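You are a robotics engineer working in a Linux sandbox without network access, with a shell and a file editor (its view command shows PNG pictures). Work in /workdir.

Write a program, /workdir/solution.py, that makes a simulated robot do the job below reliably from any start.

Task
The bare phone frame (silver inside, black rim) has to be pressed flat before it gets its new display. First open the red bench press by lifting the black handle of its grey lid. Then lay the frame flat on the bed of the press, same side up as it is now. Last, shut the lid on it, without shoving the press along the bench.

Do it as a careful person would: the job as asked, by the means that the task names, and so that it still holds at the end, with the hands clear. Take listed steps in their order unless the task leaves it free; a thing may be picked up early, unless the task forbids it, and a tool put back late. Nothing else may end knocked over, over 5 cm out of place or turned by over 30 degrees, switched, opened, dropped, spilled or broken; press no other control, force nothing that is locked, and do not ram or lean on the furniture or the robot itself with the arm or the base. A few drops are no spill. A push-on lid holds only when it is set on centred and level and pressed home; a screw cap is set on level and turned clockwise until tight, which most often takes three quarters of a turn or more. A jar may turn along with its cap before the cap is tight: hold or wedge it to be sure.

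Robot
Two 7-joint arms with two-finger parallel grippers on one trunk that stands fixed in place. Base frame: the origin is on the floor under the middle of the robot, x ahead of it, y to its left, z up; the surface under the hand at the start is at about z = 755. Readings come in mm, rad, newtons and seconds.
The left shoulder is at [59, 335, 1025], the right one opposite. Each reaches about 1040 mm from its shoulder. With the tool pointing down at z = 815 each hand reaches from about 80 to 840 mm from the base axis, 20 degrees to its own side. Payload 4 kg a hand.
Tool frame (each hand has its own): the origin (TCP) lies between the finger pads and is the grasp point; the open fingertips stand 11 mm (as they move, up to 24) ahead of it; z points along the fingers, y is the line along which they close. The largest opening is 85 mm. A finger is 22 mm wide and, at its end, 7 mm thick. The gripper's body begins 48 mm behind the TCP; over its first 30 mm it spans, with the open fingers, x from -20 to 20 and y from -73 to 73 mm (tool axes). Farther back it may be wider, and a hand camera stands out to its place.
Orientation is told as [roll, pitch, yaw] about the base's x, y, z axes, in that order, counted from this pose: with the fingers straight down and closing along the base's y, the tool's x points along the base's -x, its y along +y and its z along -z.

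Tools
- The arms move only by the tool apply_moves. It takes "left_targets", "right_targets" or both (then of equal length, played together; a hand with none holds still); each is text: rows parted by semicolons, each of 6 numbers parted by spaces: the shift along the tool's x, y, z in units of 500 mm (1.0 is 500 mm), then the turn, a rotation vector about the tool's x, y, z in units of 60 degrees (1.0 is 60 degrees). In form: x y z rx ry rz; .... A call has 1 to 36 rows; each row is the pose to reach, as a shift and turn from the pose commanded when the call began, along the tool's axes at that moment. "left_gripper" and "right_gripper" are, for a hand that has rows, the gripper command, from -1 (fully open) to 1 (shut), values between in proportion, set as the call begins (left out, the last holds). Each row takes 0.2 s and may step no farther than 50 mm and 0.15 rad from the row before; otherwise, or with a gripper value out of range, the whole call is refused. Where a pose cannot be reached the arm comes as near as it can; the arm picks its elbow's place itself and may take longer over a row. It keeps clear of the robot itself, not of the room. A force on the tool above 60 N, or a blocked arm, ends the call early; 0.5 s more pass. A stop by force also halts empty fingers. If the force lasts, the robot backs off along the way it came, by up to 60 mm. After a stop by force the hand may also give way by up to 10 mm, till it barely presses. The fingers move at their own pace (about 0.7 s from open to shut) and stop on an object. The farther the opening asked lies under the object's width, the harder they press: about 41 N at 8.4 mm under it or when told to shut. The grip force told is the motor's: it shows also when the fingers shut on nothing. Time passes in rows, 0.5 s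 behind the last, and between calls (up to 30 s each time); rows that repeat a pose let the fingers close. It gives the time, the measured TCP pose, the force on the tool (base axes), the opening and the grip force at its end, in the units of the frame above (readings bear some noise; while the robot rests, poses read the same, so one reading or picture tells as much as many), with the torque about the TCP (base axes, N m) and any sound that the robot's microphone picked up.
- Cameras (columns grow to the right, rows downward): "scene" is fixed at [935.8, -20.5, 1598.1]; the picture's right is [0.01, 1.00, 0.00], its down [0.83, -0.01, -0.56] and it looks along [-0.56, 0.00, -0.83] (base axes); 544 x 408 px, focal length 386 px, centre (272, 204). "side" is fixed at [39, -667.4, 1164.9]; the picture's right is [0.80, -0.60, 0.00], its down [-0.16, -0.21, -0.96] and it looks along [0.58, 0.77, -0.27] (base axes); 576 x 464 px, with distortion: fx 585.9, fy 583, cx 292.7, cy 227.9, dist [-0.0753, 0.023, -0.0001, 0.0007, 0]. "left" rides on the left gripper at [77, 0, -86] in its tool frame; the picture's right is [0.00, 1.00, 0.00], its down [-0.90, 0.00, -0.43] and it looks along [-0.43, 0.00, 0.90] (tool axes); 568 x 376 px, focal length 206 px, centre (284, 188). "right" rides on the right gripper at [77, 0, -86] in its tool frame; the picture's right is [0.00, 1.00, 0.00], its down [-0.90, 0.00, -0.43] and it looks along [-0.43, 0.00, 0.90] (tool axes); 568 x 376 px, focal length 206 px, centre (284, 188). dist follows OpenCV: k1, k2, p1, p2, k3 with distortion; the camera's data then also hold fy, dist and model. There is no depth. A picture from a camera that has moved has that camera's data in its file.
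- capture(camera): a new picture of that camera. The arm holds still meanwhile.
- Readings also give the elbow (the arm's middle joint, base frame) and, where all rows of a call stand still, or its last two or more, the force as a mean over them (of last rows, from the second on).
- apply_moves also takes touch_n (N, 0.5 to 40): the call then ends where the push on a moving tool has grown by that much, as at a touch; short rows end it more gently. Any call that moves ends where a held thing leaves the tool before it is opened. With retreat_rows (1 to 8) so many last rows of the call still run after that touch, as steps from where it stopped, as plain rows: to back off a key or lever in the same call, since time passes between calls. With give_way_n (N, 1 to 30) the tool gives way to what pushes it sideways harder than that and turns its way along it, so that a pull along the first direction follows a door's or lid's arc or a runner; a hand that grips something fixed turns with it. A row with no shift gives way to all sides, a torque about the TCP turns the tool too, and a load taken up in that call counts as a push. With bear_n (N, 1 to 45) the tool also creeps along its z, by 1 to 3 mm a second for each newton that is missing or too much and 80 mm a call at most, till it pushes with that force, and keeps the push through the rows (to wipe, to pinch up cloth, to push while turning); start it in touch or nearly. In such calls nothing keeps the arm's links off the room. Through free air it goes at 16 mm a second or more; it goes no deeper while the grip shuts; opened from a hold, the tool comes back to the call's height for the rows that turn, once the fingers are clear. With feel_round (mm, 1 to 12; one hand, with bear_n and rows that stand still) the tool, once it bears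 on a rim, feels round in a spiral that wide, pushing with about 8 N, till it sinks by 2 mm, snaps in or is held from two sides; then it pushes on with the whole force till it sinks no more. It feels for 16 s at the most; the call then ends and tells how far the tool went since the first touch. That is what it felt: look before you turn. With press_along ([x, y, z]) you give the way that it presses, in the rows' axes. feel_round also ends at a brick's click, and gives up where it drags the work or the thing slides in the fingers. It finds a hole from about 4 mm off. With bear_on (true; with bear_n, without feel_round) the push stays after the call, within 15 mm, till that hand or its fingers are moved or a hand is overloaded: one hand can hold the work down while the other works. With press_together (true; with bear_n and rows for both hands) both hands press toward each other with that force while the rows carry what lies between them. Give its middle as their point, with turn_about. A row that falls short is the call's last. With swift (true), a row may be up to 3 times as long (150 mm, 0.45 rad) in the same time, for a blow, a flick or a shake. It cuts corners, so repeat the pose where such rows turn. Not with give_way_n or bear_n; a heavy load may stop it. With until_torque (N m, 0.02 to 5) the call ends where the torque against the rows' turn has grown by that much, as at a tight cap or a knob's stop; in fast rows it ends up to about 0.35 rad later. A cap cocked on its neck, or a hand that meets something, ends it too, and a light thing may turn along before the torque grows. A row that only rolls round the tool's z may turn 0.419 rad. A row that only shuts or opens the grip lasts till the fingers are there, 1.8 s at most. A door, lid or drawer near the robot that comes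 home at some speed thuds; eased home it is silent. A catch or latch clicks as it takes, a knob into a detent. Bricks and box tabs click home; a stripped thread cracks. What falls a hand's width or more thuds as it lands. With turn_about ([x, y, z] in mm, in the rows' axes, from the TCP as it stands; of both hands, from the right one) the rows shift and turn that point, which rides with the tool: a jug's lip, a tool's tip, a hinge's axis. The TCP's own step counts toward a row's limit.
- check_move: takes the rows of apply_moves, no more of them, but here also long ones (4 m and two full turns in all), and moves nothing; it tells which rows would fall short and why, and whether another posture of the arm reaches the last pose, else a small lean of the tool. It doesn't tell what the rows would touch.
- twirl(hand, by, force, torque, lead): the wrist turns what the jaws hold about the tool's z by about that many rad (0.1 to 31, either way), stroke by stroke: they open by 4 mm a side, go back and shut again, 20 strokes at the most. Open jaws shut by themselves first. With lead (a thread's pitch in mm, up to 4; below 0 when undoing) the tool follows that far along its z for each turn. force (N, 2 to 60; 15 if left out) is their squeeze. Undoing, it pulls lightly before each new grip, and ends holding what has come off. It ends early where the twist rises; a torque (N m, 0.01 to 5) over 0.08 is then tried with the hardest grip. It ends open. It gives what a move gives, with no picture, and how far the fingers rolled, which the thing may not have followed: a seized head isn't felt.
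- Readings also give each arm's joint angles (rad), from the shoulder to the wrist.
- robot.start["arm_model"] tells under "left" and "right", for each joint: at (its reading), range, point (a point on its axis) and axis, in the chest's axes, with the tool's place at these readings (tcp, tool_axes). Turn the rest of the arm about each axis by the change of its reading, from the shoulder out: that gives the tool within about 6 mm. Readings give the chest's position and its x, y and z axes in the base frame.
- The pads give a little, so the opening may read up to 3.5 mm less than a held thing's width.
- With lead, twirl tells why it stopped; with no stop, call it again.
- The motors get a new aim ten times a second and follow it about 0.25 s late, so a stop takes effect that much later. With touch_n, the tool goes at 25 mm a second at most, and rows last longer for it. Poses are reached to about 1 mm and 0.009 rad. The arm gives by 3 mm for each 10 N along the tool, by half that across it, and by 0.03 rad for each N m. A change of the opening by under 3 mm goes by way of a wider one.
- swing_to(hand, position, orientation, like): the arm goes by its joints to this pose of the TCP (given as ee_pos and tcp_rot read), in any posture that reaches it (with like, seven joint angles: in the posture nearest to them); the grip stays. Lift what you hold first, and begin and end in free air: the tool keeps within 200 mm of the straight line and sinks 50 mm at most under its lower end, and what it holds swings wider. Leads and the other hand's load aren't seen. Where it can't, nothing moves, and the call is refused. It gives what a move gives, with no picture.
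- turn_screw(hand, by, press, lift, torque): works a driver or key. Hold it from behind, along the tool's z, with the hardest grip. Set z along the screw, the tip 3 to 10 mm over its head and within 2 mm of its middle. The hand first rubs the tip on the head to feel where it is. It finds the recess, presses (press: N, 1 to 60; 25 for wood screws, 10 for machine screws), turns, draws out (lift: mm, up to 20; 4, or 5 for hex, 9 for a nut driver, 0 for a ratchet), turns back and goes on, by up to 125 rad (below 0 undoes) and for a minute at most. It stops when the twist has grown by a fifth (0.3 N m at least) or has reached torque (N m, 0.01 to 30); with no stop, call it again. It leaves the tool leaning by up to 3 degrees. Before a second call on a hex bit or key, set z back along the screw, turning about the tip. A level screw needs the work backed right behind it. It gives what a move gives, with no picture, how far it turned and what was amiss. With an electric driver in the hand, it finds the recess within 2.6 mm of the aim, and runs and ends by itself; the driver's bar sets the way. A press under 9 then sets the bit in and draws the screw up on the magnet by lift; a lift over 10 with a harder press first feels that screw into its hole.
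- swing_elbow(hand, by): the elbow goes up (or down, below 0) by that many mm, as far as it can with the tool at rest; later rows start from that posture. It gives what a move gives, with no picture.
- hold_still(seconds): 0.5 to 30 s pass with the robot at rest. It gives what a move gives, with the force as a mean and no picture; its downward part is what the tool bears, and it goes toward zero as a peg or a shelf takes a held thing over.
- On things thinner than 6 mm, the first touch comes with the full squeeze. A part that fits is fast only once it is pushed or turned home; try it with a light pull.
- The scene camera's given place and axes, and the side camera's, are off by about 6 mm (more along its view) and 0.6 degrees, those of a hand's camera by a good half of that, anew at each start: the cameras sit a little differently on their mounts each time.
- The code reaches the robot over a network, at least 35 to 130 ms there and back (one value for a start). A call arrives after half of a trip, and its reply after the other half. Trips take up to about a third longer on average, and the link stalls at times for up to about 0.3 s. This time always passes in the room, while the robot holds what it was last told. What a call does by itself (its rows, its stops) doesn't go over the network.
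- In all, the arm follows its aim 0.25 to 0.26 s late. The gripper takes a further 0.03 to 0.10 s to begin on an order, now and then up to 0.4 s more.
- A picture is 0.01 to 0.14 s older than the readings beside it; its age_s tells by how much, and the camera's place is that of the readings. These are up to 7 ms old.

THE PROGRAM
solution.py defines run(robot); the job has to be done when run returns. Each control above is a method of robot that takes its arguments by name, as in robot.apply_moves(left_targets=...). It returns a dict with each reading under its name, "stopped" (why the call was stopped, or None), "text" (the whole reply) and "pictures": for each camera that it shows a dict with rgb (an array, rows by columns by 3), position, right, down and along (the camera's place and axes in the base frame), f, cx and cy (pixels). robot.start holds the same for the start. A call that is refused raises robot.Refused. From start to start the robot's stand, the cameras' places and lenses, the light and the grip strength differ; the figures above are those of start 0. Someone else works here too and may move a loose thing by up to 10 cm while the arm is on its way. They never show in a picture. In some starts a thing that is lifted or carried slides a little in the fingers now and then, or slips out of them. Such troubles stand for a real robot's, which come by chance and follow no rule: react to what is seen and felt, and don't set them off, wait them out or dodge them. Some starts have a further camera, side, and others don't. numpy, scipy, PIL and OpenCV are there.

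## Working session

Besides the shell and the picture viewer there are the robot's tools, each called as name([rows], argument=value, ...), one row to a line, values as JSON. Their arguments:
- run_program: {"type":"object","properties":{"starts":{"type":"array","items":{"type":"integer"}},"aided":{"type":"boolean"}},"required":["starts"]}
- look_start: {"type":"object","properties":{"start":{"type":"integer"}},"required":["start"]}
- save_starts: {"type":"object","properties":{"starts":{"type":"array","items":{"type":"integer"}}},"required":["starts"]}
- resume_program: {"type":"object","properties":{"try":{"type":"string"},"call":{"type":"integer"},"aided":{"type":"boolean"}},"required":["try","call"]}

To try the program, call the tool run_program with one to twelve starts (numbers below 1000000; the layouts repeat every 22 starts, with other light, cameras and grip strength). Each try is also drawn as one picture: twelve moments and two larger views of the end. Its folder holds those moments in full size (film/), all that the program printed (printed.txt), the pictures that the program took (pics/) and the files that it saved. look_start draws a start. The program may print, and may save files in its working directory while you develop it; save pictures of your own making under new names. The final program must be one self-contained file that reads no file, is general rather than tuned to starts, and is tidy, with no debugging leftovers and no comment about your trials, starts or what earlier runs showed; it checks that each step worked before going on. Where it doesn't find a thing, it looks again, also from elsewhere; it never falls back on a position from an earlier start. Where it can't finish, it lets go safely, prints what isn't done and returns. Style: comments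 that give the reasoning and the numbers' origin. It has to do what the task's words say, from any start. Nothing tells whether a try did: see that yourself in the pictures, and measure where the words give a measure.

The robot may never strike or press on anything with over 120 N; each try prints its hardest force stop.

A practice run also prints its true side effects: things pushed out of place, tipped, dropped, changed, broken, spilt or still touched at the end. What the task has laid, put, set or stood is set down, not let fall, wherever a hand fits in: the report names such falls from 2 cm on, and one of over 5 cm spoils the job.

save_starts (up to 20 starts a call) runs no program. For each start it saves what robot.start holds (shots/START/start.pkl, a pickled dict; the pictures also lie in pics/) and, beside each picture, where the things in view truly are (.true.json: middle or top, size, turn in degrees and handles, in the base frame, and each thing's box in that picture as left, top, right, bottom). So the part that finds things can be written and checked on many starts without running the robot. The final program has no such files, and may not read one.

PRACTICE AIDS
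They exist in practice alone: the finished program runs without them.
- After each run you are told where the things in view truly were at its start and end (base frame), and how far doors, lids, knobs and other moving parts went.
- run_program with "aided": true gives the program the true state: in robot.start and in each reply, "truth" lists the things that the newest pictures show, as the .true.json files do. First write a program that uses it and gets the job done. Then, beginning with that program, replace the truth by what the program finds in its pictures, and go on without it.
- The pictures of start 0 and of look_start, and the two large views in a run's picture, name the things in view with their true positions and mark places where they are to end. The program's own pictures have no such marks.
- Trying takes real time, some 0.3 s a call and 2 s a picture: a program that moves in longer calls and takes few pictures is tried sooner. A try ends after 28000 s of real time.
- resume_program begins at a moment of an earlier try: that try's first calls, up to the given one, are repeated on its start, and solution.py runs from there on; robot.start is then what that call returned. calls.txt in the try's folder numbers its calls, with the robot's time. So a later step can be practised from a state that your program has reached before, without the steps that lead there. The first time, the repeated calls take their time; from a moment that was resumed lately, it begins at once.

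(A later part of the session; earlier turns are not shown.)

View /workdir/m1.png

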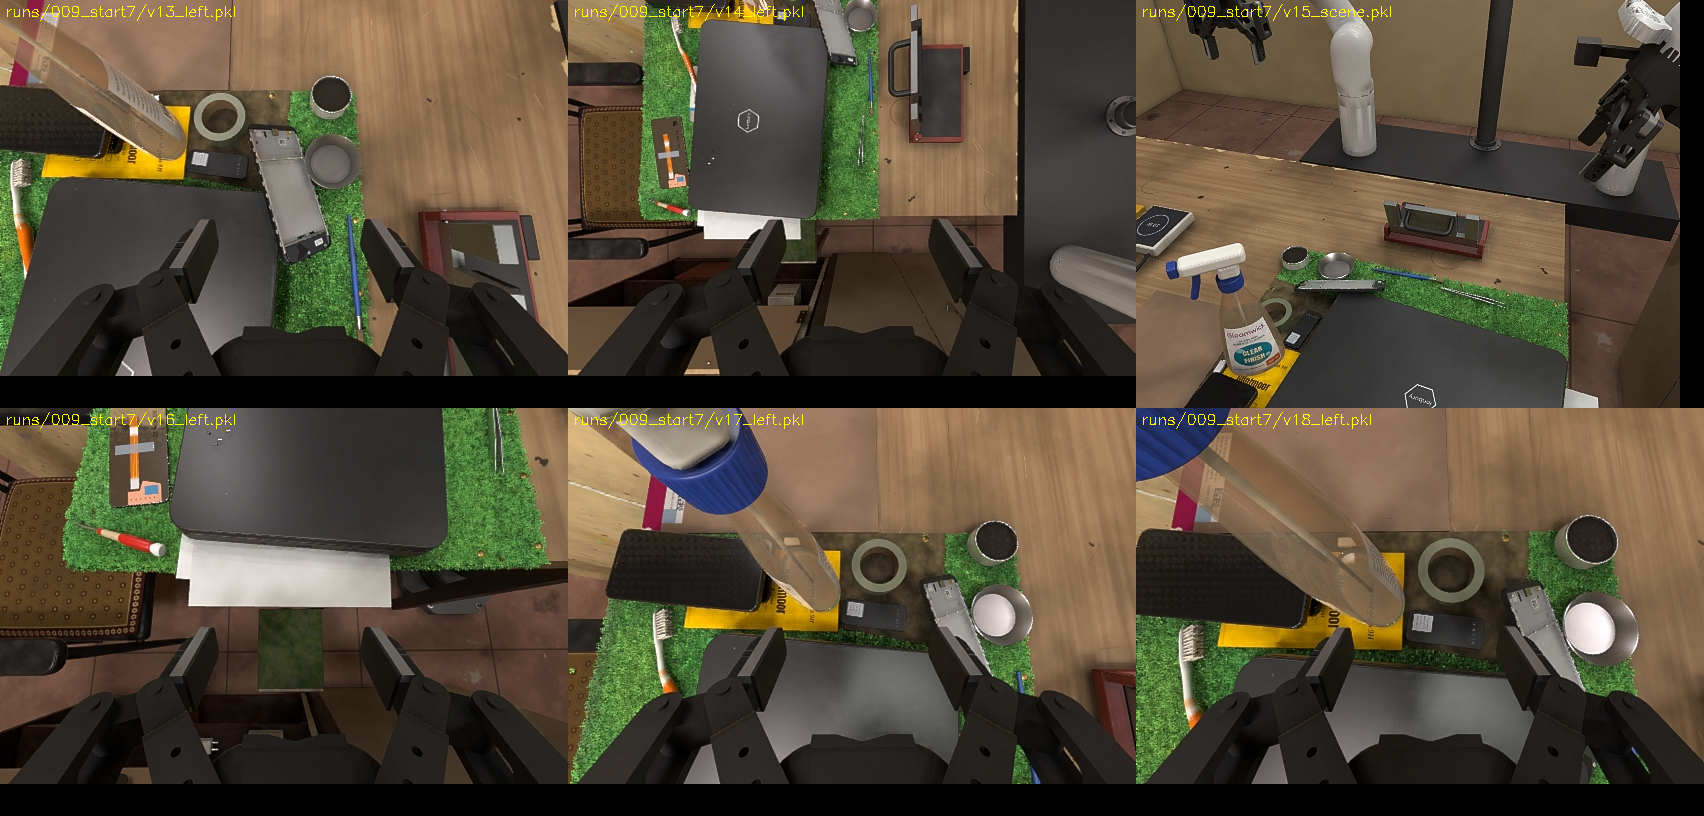

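```bash
cd /workdir && cat dev/mk.sh && cat dev/part1.py
```

```text
#!/bin/bash
cd /workdir; if [ "$1" = final ]; then cat dev/part1.py dev/part2.py > solution.py; else cat dev/part1.py dev/part2.py dev/log.py $1 > solution.py; fi; python -c "import ast;ast.parse(open('solution.py').read())" && wc -l solution.py
"""Open the bench press, lay the phone frame on its bed and shut the lid on it.

The left hand does the work. Things are found by matching models of their edges: roughly
in all cameras at once, then to about a millimetre in the hand's camera. Lengths are in mm,
angles in degrees and forces in N.
"""
from collections import namedtuple

import cv2
import numpy as np
from scipy.ndimage import map_coordinates
from scipy.optimize import least_squares
from scipy.spatial.transform import Rotation

X, Y, Z = np.eye(3)


class Trouble(Exception):
    """A step that cannot be finished; the text says why."""


# ------------------------------------------------------------------------------ geometry

class Pose:
    """A place and an orientation; a @ b is b, told in the axes of a."""

    def __init__(self, p=(0, 0, 0), R=np.eye(3)):
        self.p, self.R = np.array(p, float), R

    def __matmul__(self, other):
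        return Pose(self.at(other.p), self.R @ other.R)

    def at(self, points):
        return np.asarray(points) @ self.R.T + self.p

    def inverse(self):
        return Pose(-self.p @ self.R, self.R.T)

    def moved(self, by):
        """The same orientation, shifted in the outer axes."""
        return Pose(self.p + by, self.R)

    def levelled(self):
        return Pose(self.p) @ turn(Z, self.yaw)

    @property
    def yaw(self):
        return np.degrees(np.arctan2(self.R[1, 0], self.R[0, 0]))

    @property
    def tilt(self):
        return np.degrees(np.arccos(np.clip(self.R[2, 2], -1, 1)))

    @property
    def rotvec(self):
        return Rotation.from_matrix(self.R).as_rotvec(degrees=True)


def turn(axis, degrees=1.0):
    return Pose(R=Rotation.from_rotvec(np.multiply(axis, degrees), degrees=True).as_matrix())


def shift(x, y, z):
    return Pose((x, y, z))


def distance(a, b):
    return np.linalg.norm(a.p - b.p)


# -------------------------------------------------------------- the things and the gripper
# Sizes were measured in close pictures of the things themselves. No place is assumed.

BENCH_Z = 755           # from the robot's description; only a first guess for the search

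# Axes of the press: origin in the middle of the hinge, x from the handle's side to the
# back, y along the hinge, z up. The lid turns about y.
HINGE_HEIGHT = 37       # over the bench
BED = shift(-53.5, 0, -18)                   # middle of the dark mat, which is 85 x 179
HANDLE = shift(-82, 0, 37.5)                 # middle of its bar, with the lid level
HANDLE_RADIUS = 5
LID_EMPTY, LID_OPEN = -4.3, 110              # resting on the bare bed; at its back stop

# Axes of the phone frame: origin in the middle of its top, x towards its black end piece.
FRAME_LENGTH, FRAME_WIDTH, FRAME_HEIGHT = 154, 70, 6
PLATE_MIDDLE = -6       # the silver plate runs from x = -69.8 to 57.8

FINGER_WIDTH, FINGER_THICKNESS, FULL_OPENING = 22, 7, 85


def tips_ahead(opening):
    """How far the fingertips stand ahead of the TCP: 11 open, 24 shut, on 57.5 mm links."""
    return np.sqrt(57.5 ** 2 - (opening / 2 - 5.5) ** 2) - 33


# An edge model has a row for each sample: point (3), direction (3), channel, radius and
# whether it rides on the lid. Seen from above, the channel is higher left of the direction.
WHITE, RED, BRIGHT = 0, 1, 2


def edge(start, end, channel, z=0, spacing=8, radius=0, on_lid=False):
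    start, end = np.append(start, z), np.append(end, z)
    length = np.linalg.norm(end - start)
    count = max(1, round(length / spacing))
    return np.array([[*(start + (end - start) * (k + 0.5) / count), *((end - start) / length),
                      channel, radius, on_lid] for k in range(count)])


def outline(corners, channel, closed=True, **options):
    ends = corners[1:] + corners[:1] if closed else corners[1:]
    return np.vstack([edge(a, b, channel, **options) for a, b in zip(corners, ends)])


def box(x0, x1, y0, y1):
    return [(x0, y0), (x1, y0), (x1, y1), (x0, y1)]


def frame_details():
    """Rails with ten teeth each, the plate's ends, a cross rib, two slots and a label."""
    parts = [edge((-69.8, 28), (-69.8, 7), WHITE, spacing=4),
             edge((-69.8, -5), (-69.8, -28), WHITE, spacing=4),
             edge((57.8, -28), (57.8, 26), WHITE, spacing=6),
             edge((-34.6, 27), (-34.6, -25), WHITE), edge((-33, -25), (-33, 27), WHITE),
             edge((52.6, 8), (52.6, 15), WHITE, spacing=3),
             edge((52.6, -9), (52.6, 1), WHITE, spacing=3),
             outline(box(63.3, 69.1, 8.3, 20), WHITE, spacing=3)]
    for tooth in -57.7 + 12.4 * np.arange(10):
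        for x, y in ((tooth, 34.9), (tooth - 6.2, 33)):
            parts += [edge((x - 1, -y), (x + 1, -y), WHITE), edge((x + 1, y), (x - 1, y), WHITE)]
    return np.vstack(parts)


FRAME_PLATE = outline(box(-69.8, 57.8, -33.5, 33.5), WHITE)
FRAME_DETAILS = frame_details()
PRESS_BASE = outline([(-15, 99.7), (-102.6, 99.7), (-102.6, -99.7), (-15, -99.7)], RED,
                     closed=False, z=-21)
PRESS_MAT = outline(box(-96, -11, -89.6, 89.6)[::-1], RED, z=-18)
PRESS_LID = outline([(4, -86.4), (4, 86.4), (-95, 86.4), (-95, 63), (-23.3, 63), (-23.3, 46.7),
                     (-95, 46.7), (-95, -46.7), (-23.3, -46.7), (-23.3, -63), (-95, -63),
                     (-95, -86.4)], WHITE, z=5, on_lid=True)
PRESS_HANDLE = outline([(HANDLE.p[0], -28), (HANDLE.p[0], 28)], BRIGHT, z=HANDLE.p[2],
                       spacing=5, radius=HANDLE_RADIUS, on_lid=True)


def press_edges(lid):
    """What shows of the press from above with its lid at this angle."""
    return np.vstack([PRESS_BASE, PRESS_HANDLE] + [PRESS_LID] * int(lid < 40)
                     + [PRESS_MAT] * int(lid > 80))


def placed(edges, pose, lid=0):
    """The samples' points and directions in the base frame."""
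    swung, on_lid = pose @ turn(Y, lid), edges[:, 8:] > 0
    return (np.where(on_lid, swung.at(edges[:, :3]), pose.at(edges[:, :3])),
            np.where(on_lid, edges[:, 3:6] @ swung.R.T, edges[:, 3:6] @ pose.R.T))


# -------------------------------------------------------------------------------- vision

class View:
    """One picture with its camera. For a hand's camera, also the hand's pose and opening."""

    def __init__(self, picture, mount=Pose(), tool=None, opening=None):
        axes = np.column_stack([picture["right"], picture["down"], picture["along"]])
        self.told = Pose(picture["position"], Rotation.from_matrix(axes).as_matrix())
        self.mount, self.tool, self.opening = mount, tool, opening
        self.focal = np.array([picture["f"], picture.get("fy", picture["f"])])
        self.centre = np.array([picture["cx"], picture["cy"]]) - 0.5
        self.dist = picture.get("dist")
        self.cover = None       # the pose of a phone frame that hides what lies under it
        rgb = cv2.GaussianBlur(np.float32(picture["rgb"]), (0, 0), 0.7)
        red, green, white = rgb[..., 0], rgb[..., 1], rgb.min(axis=2)
        self.size = np.array(red.shape[::-1])
        # Plain values place an edge without bias; logarithms make contrast the same in any light.
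        self.plain = [white, red - green, green]
        self.log = [np.log(white + 10), np.log((red + 10) / (green + 10)), np.log(green + 10)]

    def project(self, points, mount=None):
        """The points' pixels, and the pixels that one mm covers there."""
        local = (self.told @ (mount or self.mount)).inverse().at(points)
        depth = np.maximum(local[..., 2], 1)
        x, y = np.clip(local[..., 0] / depth, -2, 2), np.clip(local[..., 1] / depth, -2, 2)
        if self.dist is not None:
            k1, k2, p1, p2, k3 = self.dist
            r2 = np.minimum(x * x + y * y, 1)
            gain = 1 + r2 * (k1 + r2 * (k2 + r2 * k3))
            x, y = (x * gain + 2 * p1 * x * y + p2 * (r2 + 2 * x * x),
                    y * gain + 2 * p2 * x * y + p1 * (r2 + 2 * y * y))
        return np.stack([x, y], axis=-1) * self.focal + self.centre, self.focal[0] / depth

    def shows(self, points):
        """Which points lie in the picture, not behind the gripper or the covering frame."""
        pixels = self.project(points)[0]
        seen = np.all((pixels > 3) & (pixels < self.size - 4), axis=1)

        def crossing(pose, axis, level):
            eye, ends = pose.inverse().at(self.told.p), pose.inverse().at(points)
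            part = (level - eye[axis]) / (ends[:, axis] - eye[axis] + 1e-9)
            return (part > 0) & (part < 1), (eye + part[:, None] * (ends - eye)).T

        if self.tool is not None:
            for level in (-FINGER_WIDTH / 2, 0, FINGER_WIDTH / 2 + 3):
                between, (_, y, z) = crossing(self.tool, 0, level)
                out, back = abs(y) - self.opening / 2, tips_ahead(self.opening) - z
                finger = (back > -2) & (out > -1.5) & (out < FINGER_THICKNESS + 4)
                links = (back > 33) & (out > 30 - back) & (out < 45)
                palm = (z < -40) & (abs(y) < 80)
                seen &= ~(between & (finger | links | palm))
        if self.cover is not None:
            between, (x, y, _) = crossing(self.cover, 2, 0)
            seen &= ~(between & (abs(x) < FRAME_LENGTH / 2 + 3) & (abs(y) < FRAME_WIDTH / 2 + 3))
        return seen

    def trace(self, edges, pose, lid):
        """Where the samples should show, and the way in which their channel should rise."""
        points, directions = placed(edges, pose, lid)
        pixels, scale = self.project(points)
        ahead = self.project(points + directions)[0] - pixels
        normals = ahead[:, ::-1] * [1, -1] / (np.linalg.norm(ahead, axis=1)[:, None] + 1e-9)
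        return pixels + normals * (edges[:, 7] * scale)[:, None], normals, self.shows(points)

    @staticmethod
    def profiles(channels, edges, pixels, normals, offsets):
        """Each sample's channel, read across its edge."""
        spots = pixels[:, None] + normals[:, None] * np.asarray(offsets)[:, None]
        values = [map_coordinates(channel, [spots[..., 1], spots[..., 0]], order=1, mode="nearest")
                  for channel in channels]
        return np.choose(edges[:, 6:7].astype(int), values)

    def contrast(self, edges, pose, lid=0):
        """For each sample that shows, the rise of its channel across it (0.1 is a tenth)."""
        pixels, normals, seen = self.trace(edges, pose, lid)
        low, high = self.profiles(self.log, edges, pixels, normals, [-1.25, 1.25]).T
        return np.where(seen, high - low, 0)

    def find(self, edges, pose, lid, reach):
        """The steepest rise within reach (pixels) of each sample: where, and whether it is one."""
        pixels, normals, seen = self.trace(edges, pose, lid)
        offsets = np.arange(-reach - 0.75, reach + 0.76, 0.25)
        values = self.profiles(self.plain, edges, pixels, normals, offsets)
        rises, offsets = values[:, 6:] - values[:, :-6], offsets[3:-3]
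        best = np.argmax(rises * (1 - 0.4 * (offsets / reach) ** 2), axis=1)
        # A rise of 5 grey levels stands clear of the grain that is left after the blur.
        found = seen & (abs(offsets[best]) < reach) & (rises.max(axis=1) > 5)
        return pixels + normals * offsets[best][:, None], normals, found, seen


def sweep(views, edges, heights, around, span, lid=0, yaws=range(0, 360, 5)):
    """The level pose within span of a place at which the edges show best in all the views.

    Each view is laid out on the planes of the model, so that one pass of array shifts
    scores every place at once. Each sample counts up to a contrast of 0.4 and no more:
    a whole outline then beats a few strong edges.
    """
    cell, margin = 4, 36        # 36 cells hold the press, which reaches 143 mm from its origin
    count = 2 * round(span / cell) + 1
    steps = cell * (np.arange(count + 2 * margin) - count // 2 - margin)
    grid = np.stack(np.broadcast_arrays(around[0] + steps[:, None], around[1] + steps, 0), axis=-1)
    edges = edges[edges[:, 7] == 0][::2]
    points, directions = placed(edges, Pose(), lid)
    across = 4.5 * np.cross(Z, directions)
    layers = list(zip(edges[:, 6].astype(int), 10 * np.round(points[:, 2] / 10)))
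    best_score, best = -np.inf, None
    for height in heights:
        plans = []
        for view in views:
            plans.append({})
            for channel, z in set(layers):
                pixels, scale = view.project(grid + (height + z) * Z)
                blur = max(0.3, 0.4 * cell * np.median(scale))
                plans[-1][channel, z] = cv2.remap(
                    cv2.GaussianBlur(view.log[channel], (0, 0), blur), np.float32(pixels), None,
                    cv2.INTER_LINEAR, borderMode=cv2.BORDER_REPLICATE)
        for yaw in yaws:
            highs, lows = (np.round(turn(Z, yaw).at(points + side)[:, :2] / cell).astype(int) + margin
                           for side in (across, -across))
            total = 0
            for plan in plans:
                score = np.zeros((count, count), np.float32)
                for layer, (a, b), (c, d) in zip(layers, highs, lows):
                    score += np.clip(plan[layer][a:a + count, b:b + count]
                                     - plan[layer][c:c + count, d:d + count], -0.4, 0.4)
                # Cameras disagree by up to 10 mm. Squares let one clear view outweigh vague ones.
                slack = 5 if len(views) > 1 else 1
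                total = total + np.maximum(cv2.dilate(score, np.ones((slack, slack))), 0) ** 2
            i, j = np.unravel_index(np.argmax(total), total.shape)
            if total[i, j] > best_score:
                best_score = total[i, j]
                best = Pose(grid[i + margin, j + margin] + height * Z) @ turn(Z, yaw)
    return best


Fit = namedtuple("Fit", "pose lid mount quality")

# How far a fit may stray: shifts along and turns about the thing's own axes; 0 holds it.
LEVEL = (20, 20, 20, 0, 0, 10)
ON_ITS_PLANE = (20, 20, 0, 0, 0, 10)
ANY_WAY = (20, 20, 20, 5, 5, 10)
MOUNT_ERROR = (3, 3, 3, 0.35, 0.35, 0.35)    # from the robot's description


def fit(views, edges, pose, slack, lid=0, reaches=(6, 3, 2, 1.5), calibrate=False):
    """Draw the model onto the edges in the views, seeking them ever nearer.

    The lid's angle is fitted along where the model has a lid, and with calibrate so is the
    error of the camera's mount. The quality is the share of the samples in sight that lie on
    an edge; it is taken for both directions of edges, and the worse counts, because a model
    that has slid along its length still matches all its long edges.
    """
    slack = np.r_[slack, 5 * edges[:, 8].max(), np.multiply(MOUNT_ERROR, calibrate)]
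    free, told_mount = slack > 0, views[0].mount

    def state(values):
        change = np.zeros(len(slack))
        change[free] = values * slack[free]
        return (pose @ Pose(change[:3]) @ turn(change[3:6]), lid + change[6],
                told_mount @ Pose(change[7:10]) @ turn(change[10:]))

    def misses(values, targets):
        new_pose, new_lid, mount = state(values)
        points, result = placed(edges, new_pose, new_lid)[0], []
        for view, (spots, normals, found, _) in zip(views, targets):
            pixels, scale = view.project(points, mount)
            miss = np.sum((pixels - spots) * normals, axis=1) + edges[:, 7] * scale
            result.append(np.where(found, miss, 0))
        return np.array(result)

    values = np.zeros(free.sum())
    for reach in reaches:
        targets = [view.find(edges, *state(values)[:2], reach) for view in views]
        values = least_squares(lambda v: np.append(misses(v, targets), 0.3 * v), values,
                               loss="cauchy", f_scale=reach / 4).x
        for view in views:
            view.mount = state(values)[2]
    seen = np.array([target[3] for target in targets])
    hit = np.array([target[2] for target in targets]) & (abs(misses(values, targets)) < 0.8)
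    lengthwise = abs(edges[:, 3]) > 0.5
    # Fewer than 8 samples in sight prove nothing.
    quality = min(hit[:, group].sum() / max(seen[:, group].sum(), 8)
                  for group in (lengthwise, ~lengthwise))
    return Fit(*state(values), quality)


def best_of(fits):
    return max(fits, key=lambda result: result.quality)


def fit_frame(view, guess):
    """Fit the plate, then the details. Only they tell which way round the frame is.

    A rough guess can lead the fit to a false slope, so it is also tried with its slope held.
    """
    plates = [fit([view], FRAME_PLATE, guess, slack, reaches=(8, 5, 3)).pose
              for slack in (LEVEL, ANY_WAY)]
    plates += [plate @ shift(2 * PLATE_MIDDLE, 0, 0) @ turn(Z, 180) for plate in plates]
    return best_of(fit([view], FRAME_DETAILS, plate, ANY_WAY, reaches=(3, 2, 1.5)) for plate in plates)


def lid_angle(view, press):
    """The angle at which the handle's bar shows best as a dark stripe."""
    angles = np.arange(LID_EMPTY - 1, LID_OPEN + 3, 0.5)
    return angles[np.argmax([np.clip(view.contrast(PRESS_HANDLE, press, angle), -0.5, 0.5).sum()
                             for angle in angles])]
```

```bash
cd /workdir && cat dev/part2.py
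```

```text
# ------------------------------------------------------------------------------ the hand

DOWN = Pose(R=np.diag([-1.0, 1.0, -1.0]))    # the tool at roll, pitch and yaw 0
SHOULDER = np.array([59, 335, 1025])         # the left one, from the robot's description
WRIST = shift(0, 0, -310)                    # from the arm's model
ARM_REACH = 722         # shoulder to wrist; the arm's model gives 735 with a straight elbow


def aim(heading, tilt=0):
    """Fingers down and closing across the heading; the hand leans along it, camera uppermost."""
    return turn(Z, heading) @ turn(Y, tilt) @ DOWN


def within_reach(pose):
    """The pose, drawn level towards the shoulder as far as the arm needs."""
    arm = (pose @ WRIST).p - SHOULDER
    allowed = np.sqrt(max(ARM_REACH ** 2 - arm[2] ** 2, 0))
    return pose.moved(arm * [1, 1, 0] * min(allowed / np.hypot(*arm[:2]) - 1, 0))


def hand_points():
    """Points all through the hand with its fingers well open: fingers, knuckles, body, camera."""
    backs = (-12, 10, 35, 78, 90, 200)
    points = [(x * np.interp(back, backs, (11, 11, 20, 20, 42, 45)),
               y * np.interp(back, backs, (47, 55, 73, 73, 45, 45)), -back)
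              for back in range(-12, 200, 8) for x in np.linspace(-1, 1, 7) for y in np.linspace(-1, 1, 13)
              if back < 90 or x * x + y * y < 1.2]
    return np.array(points + [(x, y, z) for x in (60, 80, 100) for y in range(-45, 46, 15)
                              for z in (-75, -100)])


HAND_POINTS = hand_points()


def room(tool, press, lid):
    """The least distance from the hand to the lid and its handle, each taken as a box."""
    points = (press @ turn(Y, lid)).inverse().at(tool.at(HAND_POINTS))
    boxes = (((-46, 0, -3), (50, 87, 8)), ((-82, 0, 24), (5, 42, 19)))
    return min(np.linalg.norm(np.maximum(abs(points - middle) - half, 0), axis=1).min()
               for middle, half in boxes)


def looking_at(place, orientation, away):
    """What lies on the tool's axis shows near the middle of the picture, clear of the fingers."""
    return within_reach(Pose(place) @ orientation @ shift(0, 0, -away))


class Hand:
    """One arm, moved by poses in the base frame."""

    def __init__(self, robot, side):
        self.robot, self.side, self.reply = robot, side, robot.start
        self.mount = Pose()     # how far the camera sits from where it is said to

    @property
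    def pose(self):
        turned = Rotation.from_euler("xyz", self.reply[self.side + "_tcp_rot"]).as_matrix()
        return Pose(self.reply[self.side + "_ee_pos"], turned) @ DOWN

    @property
    def opening(self):
        return self.reply[self.side + "_width"]

    def play(self, poses, opening=None, start=None, **options):
        """Go through the poses, one to a row; False if a stop or the arm's reach cut that short.

        Rows count from the measured pose, which takes out the arm's standing error. Under a
        load the arm gives way; then start tells the pose that it was last sent to.
        """
        start = start or self.pose
        if opening is not None:
            options[self.side + "_gripper"] = 1 - 2 * opening / FULL_OPENING
        for first in range(0, len(poses), 36):
            batch = poses[first:first + 36]
            rows = (np.r_[step.p / 500, step.rotvec / 60] for step in (start.inverse() @ p for p in batch))
            options[self.side + "_targets"] = "; ".join(" ".join(f"{v:.6f}" for v in row) for row in rows)
            self.reply = self.robot.apply_moves(**options)
            start = batch[-1]
            if self.reply["stopped"] or distance(self.pose, start) > 12:
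                return False
        return True

    def move(self, *targets, step=40, **options):
        """Straight lines through the targets, in rows of at most step mm and 7 degrees."""
        poses, last = [], self.pose
        for target in targets:
            turning = (last.inverse() @ target).rotvec
            count = int(max(distance(last, target) / step, np.linalg.norm(turning) / 7)) + 1
            poses += [last.moved((target.p - last.p) * part) @ turn(turning, part)
                      for part in np.arange(1, count + 1) / count]
            last = target
        return self.play(poses, **options)

    def travel(self, target, level, **options):
        """Up to a level that clears what lies between, across, and down to the target."""
        way = [within_reach(pose.moved(max(level - pose.p[2], 0) * Z)) for pose in (self.pose, target)]
        if not self.move(*way, **options):
            raise Trouble("the arm was stopped on its way")
        if distance(way[-1], target) > 1:
            self.approach(target)

    def approach(self, target, **options):
        """Move close to things: slowly, and stopping at 8 N, well above the force's noise."""
        if not self.move(target, step=10, touch_n=8, **options):
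            raise Trouble("the hand met something in its way")

    def grip(self, opening):
        # Four rows outlast the fingers' delay and travel.
        self.play([self.pose] * 4, opening)

    def look(self):
        picture = self.robot.capture(camera=self.side)["pictures"][self.side]
        return View(picture, self.mount, self.pose, self.opening)


# ------------------------------------------------------------------------------- the job

WORK_AREA, WORK_SPAN = (580, 0), 400         # the stretch of bench that the arms can reach
SEARCH_SPAN = 130       # a thing may have been moved by 100 since it was last seen
TRUSTED = 0.5           # least quality of a fit
CLEARANCE = 145         # travel this high over the hinge: the open lid stands 90 over it

PINCH_OPENING = 80      # 5 to spare on each side of the frame
SET_DOWN_SHORT = 25     # nearer the hinge, the knuckles would meet the open lid


def on_handle(press, lid):
    """The tool with its fingers round the handle's bar and the lid at this angle.

    The bar is round and rolls between the pads, so the hand need not turn with the lid. It
    leans just enough to keep the knuckles off it: 20 degrees forward, then 20 back.
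    """
    lean = np.interp(lid, (LID_EMPTY, LID_OPEN), (-20, 20))
    bar = Pose((press @ turn(Y, lid) @ HANDLE).p, press.R)
    return bar @ turn(Y, lean) @ aim(90) @ shift(0, 0, -8)


def fingertips(place, opening):
    """The tool pose that has the lower corners of its leaning fingertips at this pose."""
    return place @ shift(FINGER_WIDTH / 2, 0, -tips_ahead(opening))


class Job:
    def __init__(self, robot):
        self.robot, self.hand = robot, Hand(robot, "left")
        self.press, self.lid = None, LID_EMPTY      # as last seen
        self.frame = None                           # as last seen or let go
        self.holding = None                         # "lid" or "frame"
        self.laid = False                           # whether the hand set it on the bed
        self.misses = 0

    @property
    def level(self):
        return (self.press.p[2] if self.press else BENCH_Z + HINGE_HEIGHT) + CLEARANCE

    def look_from(self, tool):
        self.hand.travel(tool, self.level, opening=FULL_OPENING)
        return self.hand.look()

    def guesses(self, last, edges, heights, lid=0):
        """Places to look at: where a thing last was, where wide views show it, then all over."""
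        if last:
            yield last
        # From here the hand's camera looks straight down on the whole work area.
        above = self.look_from(Pose((540, 180, self.level + 150)) @ aim(90, 25))
        scene = View(self.robot.capture(camera="scene")["pictures"]["scene"])
        for views in ([above, scene], [scene], [above]):
            yield sweep(views, edges, heights, WORK_AREA, WORK_SPAN, lid)
        for x, y in ((400, 100), (400, -100), (600, -100), (600, 100), (750, 50)):
            yield shift(x, y, max(heights))

    # ---- the press

    def press_in(self, view, near, lids, yaws=range(0, 360, 5)):
        """The best fit of the press in a view, where it is thought to be or else around there."""
        def attempt(pose, lid):
            return fit([view], press_edges(lid), pose, ON_ITS_PLANE, lid, reaches=(8, 5, 3, 2, 1.5))

        seen = best_of(attempt(near, lid) for lid in lids)
        if seen.quality < 0.65:
            poses = [sweep([view], press_edges(lid), near.p[2:], near.p, SEARCH_SPAN, lid, yaws) for lid in lids]
            seen = best_of([seen, *map(attempt, poses, lids)])
        return seen if seen.quality > TRUSTED else None

    def find_press(self):
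        """Look at the press from three sides. That also tells how the hand's camera sits."""
        height = BENCH_Z + HINGE_HEIGHT
        for guess in self.guesses(None, press_edges(LID_EMPTY), [height], LID_EMPTY):
            views, press = [], guess
            for orientation in (aim(0), aim(90), aim(90, 40)):
                views.append(self.look_from(looking_at((press @ BED).p, orientation, 165)))
                seen = self.press_in(views[-1], press, [LID_EMPTY])
                if not seen:
                    break
                press = seen.pose
            else:
                seen = fit(views, press_edges(LID_EMPTY), press, LEVEL, LID_EMPTY,
                           reaches=(8, 5, 3, 2, 1.5), calibrate=True)
                if seen.quality > TRUSTED:
                    self.press, self.hand.mount = seen.pose, seen.mount
                    return
        raise Trouble("the press was not found")

    def see_press(self):
        """Look from over the hinge, where the handle shows at every angle of the lid."""
        for spot in ((-20, 0, 0), (-70, 0, 0), (-20, 50, 0), (-40, -40, 60)):
            view = self.look_from(looking_at(self.press.at(spot), self.press.levelled().moved(-self.press.p) @ aim(90, 20), 170))
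            seen = self.press_in(view, self.press, [lid_angle(view, self.press), self.lid], self.press.yaw + np.arange(-60, 61, 5))
            if seen:
                moved = distance(seen.pose, self.press)
                self.press, self.lid = seen.pose, seen.lid
                if moved < 20:
                    return
        raise Trouble("the press was lost from sight")

    def swing_lid(self, shut):
        """Take the handle, lead the lid to one end of its way, let go and look at the result."""
        hand = self.hand
        self.see_press()
        grasp = on_handle(self.press, self.lid)
        # An opening of 28 fits between the bar and the lid, and leaves 9 on each side of the bar.
        hand.travel(grasp @ shift(0, 0, -30), self.level, opening=28)
        hand.approach(grasp)
        self.holding = "lid"
        # 4.3 under the bar's width gives some 20 N: firm, yet the bar can roll.
        hand.grip(2 * HANDLE_RADIUS - 4.3)
        if hand.opening < 2 * HANDLE_RADIUS - 2.5:
            raise Trouble("the fingers missed the handle")
        near_end = 7 if shut else LID_OPEN - 10
        angles = np.linspace(self.lid, near_end, int(abs(near_end - self.lid) / 4) + 2)[1:]
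        if not hand.play([on_handle(self.press, angle) for angle in angles], start=grasp):
            raise Trouble("the lid did not follow")
        # The end is eased home; shutting, until the frame takes the lid's weight off the hand.
        angles = np.linspace(near_end, LID_EMPTY, 28) if shut else np.linspace(near_end, LID_OPEN, 14)
        poses = [on_handle(self.press, angle) for angle in angles]
        hand.play(poses[1:], start=poses[0], touch_n=6 if shut else 10)
        self.let_go()
        self.see_press()

    def open_lid(self):
        if not self.press:
            self.find_press()
        self.swing_lid(shut=False)
        return self.lid > LID_OPEN - 8

    def shut_lid(self):
        self.swing_lid(shut=True)
        return abs(self.lid) < 2

    # ---- the frame

    def frame_in(self, view, near, heights=()):
        """The best fit of the frame in a view, where it is thought to be or else around there."""
        seen = fit_frame(view, near)
        if seen.quality < 0.8:
            found = sweep([view], FRAME_PLATE, [near.p[2], *heights], near.p, SEARCH_SPAN)
            seen = best_of([seen, fit_frame(view, found)])
        return seen.pose if seen.quality > TRUSTED else None

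    def find_frame(self):
        # It may lie on the bench or on something as high as the press.
        heights = self.press.p[2] - HINGE_HEIGHT + FRAME_HEIGHT + np.array([0, 19, 38])
        for guess in self.guesses(self.frame, FRAME_PLATE, heights):
            tool = looking_at(guess.p, aim(90, 35), 110)
            while room(tool, self.press, self.lid) < 15:
                tool = tool.moved(10 * Z)
            view = self.look_from(tool)
            self.frame = self.frame_in(view, guess, heights)
            if self.frame:
                return
        raise Trouble("the frame was not found")

    def pinch(self):
        """How to hold the frame across its width, in its own axes; None if there is no way.

        Leaning the hand along the frame keeps both fingertips level, brings the wrist nearer
        to the shoulder and has the camera look straight down on what it holds. After a miss
        the fingers try another spot.
        """
        heading = 0 if (self.frame.yaw + 10) % 360 < 180 else 180
        spots = np.roll((0, 25, -25), -self.misses)
        for along, tilt in ((along, tilt) for along in spots for tilt in (35, 25, 45, 15, 50)):
            pinch = turn(Z, heading) @ shift(along, 0, -FRAME_HEIGHT) @ aim(0, tilt)
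            tools = [fingertips(self.frame @ shift(0, 0, height) @ pinch, PINCH_OPENING)
                     for height in (0, 15, 40)]
            if distance(within_reach(tools[1]), tools[1]) == 0 and all(
                    room(tool, self.press, self.lid) > 4 for tool in tools):
                return pinch
        return None

    def pick_up(self, pinch):
        hand = self.hand

        def tool(height):
            return fingertips(self.frame @ shift(0, 0, height) @ pinch, PINCH_OPENING)

        # Look again on the way down; if the frame is not where it was, start afresh.
        for height in (50, 15):
            hand.approach(within_reach(tool(height)), opening=PINCH_OPENING)
            before, self.frame = self.frame, self.frame_in(hand.look(), self.frame) or self.frame
            if self.frame is before or distance(before, self.frame) > 12:
                return False
            if abs((before.inverse() @ self.frame).yaw) > 90:
                pinch = turn(Z, 180) @ pinch
        self.misses += 1
        hand.approach(tool(10))
        # Feel for the surface under the frame.
        hand.move(tool(-5), step=2, touch_n=3)
        height = (hand.pose.p - tool(0).p) @ self.frame.R[:, 2]
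        if height > 3:
            raise Trouble("the fingers landed on something beside the frame")
        # The fingertips advance as they close; they are to end just off that surface.
        advance = tips_ahead(FRAME_WIDTH - 2) - tips_ahead(PINCH_OPENING)
        hand.move(tool(height + 0.8) @ shift(0, 0, -advance))
        self.holding, self.laid = "frame", False
        hand.grip(0)
        self.in_hand = hand.pose.inverse() @ self.frame
        if not self.still_held():
            raise Trouble("the fingers missed the frame")
        self.misses = 0
        return True

    def still_held(self):
        return abs(self.hand.opening - FRAME_WIDTH) < 4

    def carry(self, *places, **options):
        """Take the held frame through these poses, and see how it then lies in the fingers."""
        hand = self.hand
        arrived = hand.move(*(within_reach(place @ self.in_hand.inverse()) for place in places), **options)
        self.frame = hand.pose @ self.in_hand
        if not arrived or not self.still_held():
            raise Trouble("the frame slipped out or met something")
        view = hand.look()
        seen = self.frame_in(view, self.frame)
        if not seen:
            raise Trouble("the frame does not show in the fingers")
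        self.frame = view.cover = seen
        self.in_hand = hand.pose.inverse() @ seen
        return view

    def bring_to_bed(self):
        """Carry the frame low, round the open lid: if it slips it falls little and lands face up."""
        def place(x, y, underside):
            end = 90 if self.in_hand.R[0, 0] < 0 else -90       # the hand is to lean to the left
            return self.press @ shift(x, y, underside + FRAME_HEIGHT) @ turn(Z, end)

        self.carry(self.frame.moved(9 * Z), step=5)
        x, y, z = self.press.inverse().at(self.frame.p)
        # What lies about on the bench is no higher than the hinge.
        height, front = max(z - FRAME_HEIGHT, 9), BED.p[0] - SET_DOWN_SHORT
        way = [place(x, y, height)]
        if x > -40:
            y = min(y, -190)
            while room(place(20, y, height) @ self.in_hand.inverse(), self.press, self.lid) < 15:
                y -= 5
            way.append(place(min(x, 115), y, height))
        self.carry(*way, place(front, y, height), step=20)
        self.carry(place(front, 0, BED.p[2] + 12), step=15)
        self.hand.approach(place(front, 0, BED.p[2] + 6) @ self.in_hand.inverse())
        self.laid = self.still_held()
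        self.let_go()

    def push(self, frame):
        """Push the frame, told in the bed's axes, one step towards the middle of the bed."""
        bed = self.press @ BED
        if abs(frame.p[1]) > 4:
            # Sideways with the back of the shut fingers.
            opening, side = 0, np.sign(frame.p[1])
            end = np.array([frame.p[0], side * (FRAME_LENGTH / 2 + FINGER_THICKNESS), 1.5])
            begin = end + (frame.p[1] + side * 10) * Y
        else:
            # Forward with two fingers set apart, which also squares the frame.
            opening = 60
            end = np.array([-FRAME_WIDTH / 2 - FINGER_WIDTH / 2, frame.p[1], 1.5])
            begin = end + (frame.p[0] - 8 - 45 * abs(frame.R[0, 0])) * X
        begin, end = (bed @ Pose(place) @ aim(0) @ shift(0, 0, -tips_ahead(opening)) for place in (begin, end))
        self.hand.travel(begin.moved(12 * Z), self.level, opening=opening)
        self.hand.approach(begin)
        self.hand.move(end, step=3, touch_n=6)
        self.hand.move(self.hand.pose.moved((begin.p - end.p) * 5 / distance(begin, end)))
        self.frame = bed @ shift(0, 0, FRAME_HEIGHT) @ turn(Z, 90)

    def lay_frame(self):
        """Look at the frame, and do the one thing that it needs next."""
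        self.find_frame()
        frame = (self.press @ BED).inverse() @ self.frame
        (x, y, z), askew = frame.p, abs(frame.yaw % 180 - 90)
        on_bed = abs(z - FRAME_HEIGHT) < 6 and frame.tilt < 5 and -45 < x < 7 and abs(y) < 40 and askew < 25
        pinch = None if on_bed and self.laid else self.pinch()
        if pinch:
            if self.pick_up(pinch):
                self.bring_to_bed()
        elif not on_bed:
            raise Trouble("the frame is out of reach")
        elif x > -3 and abs(y) <= 4 and askew < 2:
            return True
        else:
            self.push(frame)
        return False

    # ---- the whole

    def let_go(self):
        """Put down whatever is held, open the fingers just enough and draw back."""
        hand = self.hand
        if self.holding == "frame":
            if self.still_held():
                floor = self.press.p[2] - HINGE_HEIGHT
                hand.move(hand.pose.moved((floor - hand.pose.p[2]) * Z), step=5, touch_n=3)
                self.frame = hand.pose @ self.in_hand
                hand.grip(FRAME_WIDTH + 7)
            hand.move(hand.pose.moved(15 * Z))
        elif self.holding == "lid":
            hand.grip(28)
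            hand.move(hand.pose @ shift(0, 0, -30), step=10)
        self.holding = None

    def repeat(self, step, times):
        """Do a step until it reports success. After trouble, let go and begin it anew."""
        why = "it did not come right"
        for _ in range(times):
            try:
                if step():
                    return
            except (Trouble, self.robot.Refused) as trouble:
                why = str(trouble)
                self.let_go()
        raise Trouble(why)


def run(robot):
    job, right = Job(robot), Hand(robot, "right")
    steps = [("open the lid", job.open_lid, 4), ("lay the frame on the bed", job.lay_frame, 20),
             ("shut the lid on the frame", job.shut_lid, 4)]
    # The right hand waits in front of its own shoulder, out of the left one's way.
    right.move(Pose((380, -420, 1100)) @ DOWN)
    while steps:
        try:
            job.repeat(*steps[0][1:])
        except Trouble as why:
            print(f"Not done: {', '.join(step[0] for step in steps)} ({why}).")
            break
        steps.pop(0)
    job.hand.move(within_reach(job.hand.pose.moved(80 * Z)))
```

```bash
cd /workdir && cat dev/log.py dev/off.py dev/mp.py; ls runs; ls dev
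```

```text
# ======================= development logging (not part of the final program)
import pickle as _pk, time as _time, inspect as _insp
np.set_printoptions(suppress=True, precision=1, linewidth=220)
_print = print; _log = open('log.txt', 'w')
def print(*a):
    _print(*a, file=_log, flush=True)
    if str(a[0]).startswith(('!!!', 'Not', 'REF')): _print(*a)
class _Spy:
    def __init__(s, robot):
        s.r = robot; s.start = robot.start; s.Refused = robot.Refused; s.n = 0; s.last = robot.start; s.tr = None
    def who(s):
        names = [f.function for f in _insp.stack(0)[2:9]]
        return '<'.join(n for n in names if n not in ('play', 'wrapped', 'repeat', 'run', '<module>', '_run', '<listcomp>', '<genexpr>'))[:44]
    def truth(s, r):
        T = {t['name']: t for t in r.get('truth', [])}
        f, l, b = T.get('phone frame'), T.get('press lid'), T.get('bonding press')
        return '%s | %s' % (f and (f['centre'], f['yaw'], f['tilt']), l and (l['pivot'], b and b['yaw'], l['now'])) if T else ''
    def apply_moves(s, **k):
        try: r = s.r.apply_moves(**k)
        except s.Refused as e:
            print('REFUSED', e); raise
        s.last = r; h = 'left' if 'left_targets' in k else 'right'
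        notes = [l[:150] for l in r['text'].split('\n') if l.startswith('heard') or 'reach' in l]
        print('%6.1f %-44s n%-2d %s rot%s F%s w%.1f g%.0f q%s %s %s' % (r['time'], s.who(), k[h + '_targets'].count(';') + 1, np.array(r[h + '_ee_pos']), np.degrees(r[h + '_tcp_rot']).round(), np.array(r[h + '_force']).round(), r[h + '_width'], r[h + '_grip_force'], np.array(r[h + '_joint angles']), ('STOP:' + r['stopped'][11:90]) if r['stopped'] else '', notes or ''))
        return r
    def capture(s, camera):
        r = s.r.capture(camera=camera)
        _pk.dump(dict(pictures={camera: dict(r['pictures'][camera])}, truth=r.get('truth', []), who=s.who(), reading={k: v for k, v in dict(s.last).items() if k.startswith('left')}, mount=(_job[0].hand.mount.p, _job[0].hand.mount.R)), open('v%02d_%s.pkl' % (s.n, camera), 'wb'))
        print('   pic v%02d %s %s TRUE %s' % (s.n, camera, s.who(), s.truth(r))); s.n += 1
        return r
    def __getattr__(s, k): return getattr(s.r, k)
_fit = fit
def fit(views, edges, *a, **k):
    f = _fit(views, edges, *a, **k)
    if edges is not FRAME_PLATE and edges is not FRAME_DETAILS:
        print('      fit %s %s yaw %.1f tilt %.1f lid %.1f q %.2f' % ('frame' if edges is FRAME_DETAILS else 'press', f.pose.p, f.pose.yaw, f.pose.tilt, f.lid, f.quality), (f.mount.p, f.mount.rotvec) if k.get('calibrate') else '')
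    return f
_ff = fit_frame
def fit_frame(*a):
    f = _ff(*a); print('      fit frame %s yaw %.1f tilt %.1f q %.2f' % (f.pose.p, f.pose.yaw, f.pose.tilt, f.quality)); return f
_sweep = sweep
def sweep(views, edges, *a, **k):
    p = _sweep(views, edges, *a, **k); print('      sweep', len(views), 'frame' if edges is FRAME_PLATE else 'press', p.p, round(p.yaw)); return p
_tinit = Trouble.__init__
def _ti(s, *a): print('!!! TROUBLE', *a); _tinit(s, *a)
Trouble.__init__ = _ti
_job = []
_jinit = Job.__init__
def _ji(s, *a): _jinit(s, *a); _job.append(s)
Job.__init__ = _ji
_run = run
def run(robot):
    _run(_Spy(robot))
import sys,pickle,glob,time,re
exec(open('/workdir/dev/part1.py').read()+open('/workdir/dev/part2.py').read())
np.set_printoptions(suppress=True,precision=1,linewidth=200)
def V(f,mount=None):
    d=pickle.load(open(f,'rb')); (cam,p),=d['pictures'].items(); r=d['reading']
    if cam=='left':
        T=Pose(r['left_ee_pos'],Rotation.from_euler('xyz',r['left_tcp_rot']).as_matrix())@DOWN
        v=View(p,mount or Pose(*d['mount']),T,r['left_width'])
    else: v=View(p)
    v.rgb=p['rgb']; v.truth={t['name']:t for t in d['truth']}; v.who=d['who']; v.f=f
    l=v.truth.get('press lid'); v.press=l and Pose(l['pivot']); v.lid=l and l['now']
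    t=v.truth.get('phone frame'); v.frame=t and Pose(np.add(t['centre'],(0,0,3)))@turn(Z,t['yaw']); v.ftilt=t and t['tilt']
    return v
def draw(v,edges,pose,lid=0,k=2):
    im=cv2.resize(v.rgb[:,:,::-1],None,fx=k,fy=k,interpolation=cv2.INTER_CUBIC).copy()
    px,n,seen=v.trace(edges,pose,lid); sp,_,found,_=v.find(edges,pose,lid,1.5)
    for p,s,f,q in zip(px,seen,found,sp):
        cv2.circle(im,tuple(int(x) for x in (p+.5)*k),1+k//3,((0,255,0) if np.hypot(*(p-q))<.8 else (0,255,255)) if f else (0,0,255) if s else (255,0,0),-1)
    return im
def sh(f): return '%s yaw %.1f tilt %.1f lid %.1f q %.2f'%(f.pose.p,f.pose.yaw,f.pose.tilt,f.lid,f.quality)
import sys,pickle,cv2,numpy as np,glob
out=sys.argv[1]; cols=int(sys.argv[2]); k=float(sys.argv[3])
ims=[]
for f in sys.argv[4:]:
    if f.endswith('.pkl'):
        d=pickle.load(open(f,'rb')); im=list(d['pictures'].values())[0]['rgb'][:,:,::-1].copy()
    else: im=cv2.imread(f)
    im=cv2.resize(im,None,fx=k,fy=k,interpolation=cv2.INTER_CUBIC if k>1 else cv2.INTER_AREA)
    cv2.putText(im,'/'.join(f.split('/')[-3:])[-40:],(5,16),0,0.5,(0,255,255),1); ims.append(im)
h=max(i.shape[0] for i in ims);w=max(i.shape[1] for i in ims)
ims=[cv2.copyMakeBorder(i,0,h-i.shape[0],0,w-i.shape[1],0) for i in ims]
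while len(ims)%cols: ims.append(np.zeros_like(ims[0]))
cv2.imwrite(out,np.vstack([np.hstack(ims[i:i+cols]) for i in range(0,len(ims),cols)]))
003_start0
004_start0
005_start0
006_start0
007_start1
008_start2
008_start3
008_start4
008_start5
008_start6
008_start7
009_start10
009_start3
009_start6
009_start7
009_start8
009_start9
cal.py
cal2.py
cal3.py
dims.py
e1.py
e2.py
lib.py
log.py
mk.sh
mp.py
off.py
ortho.py
part1.py
part2.py
t1.py
t_coarse.py
t_fine.py
zoom.py
```

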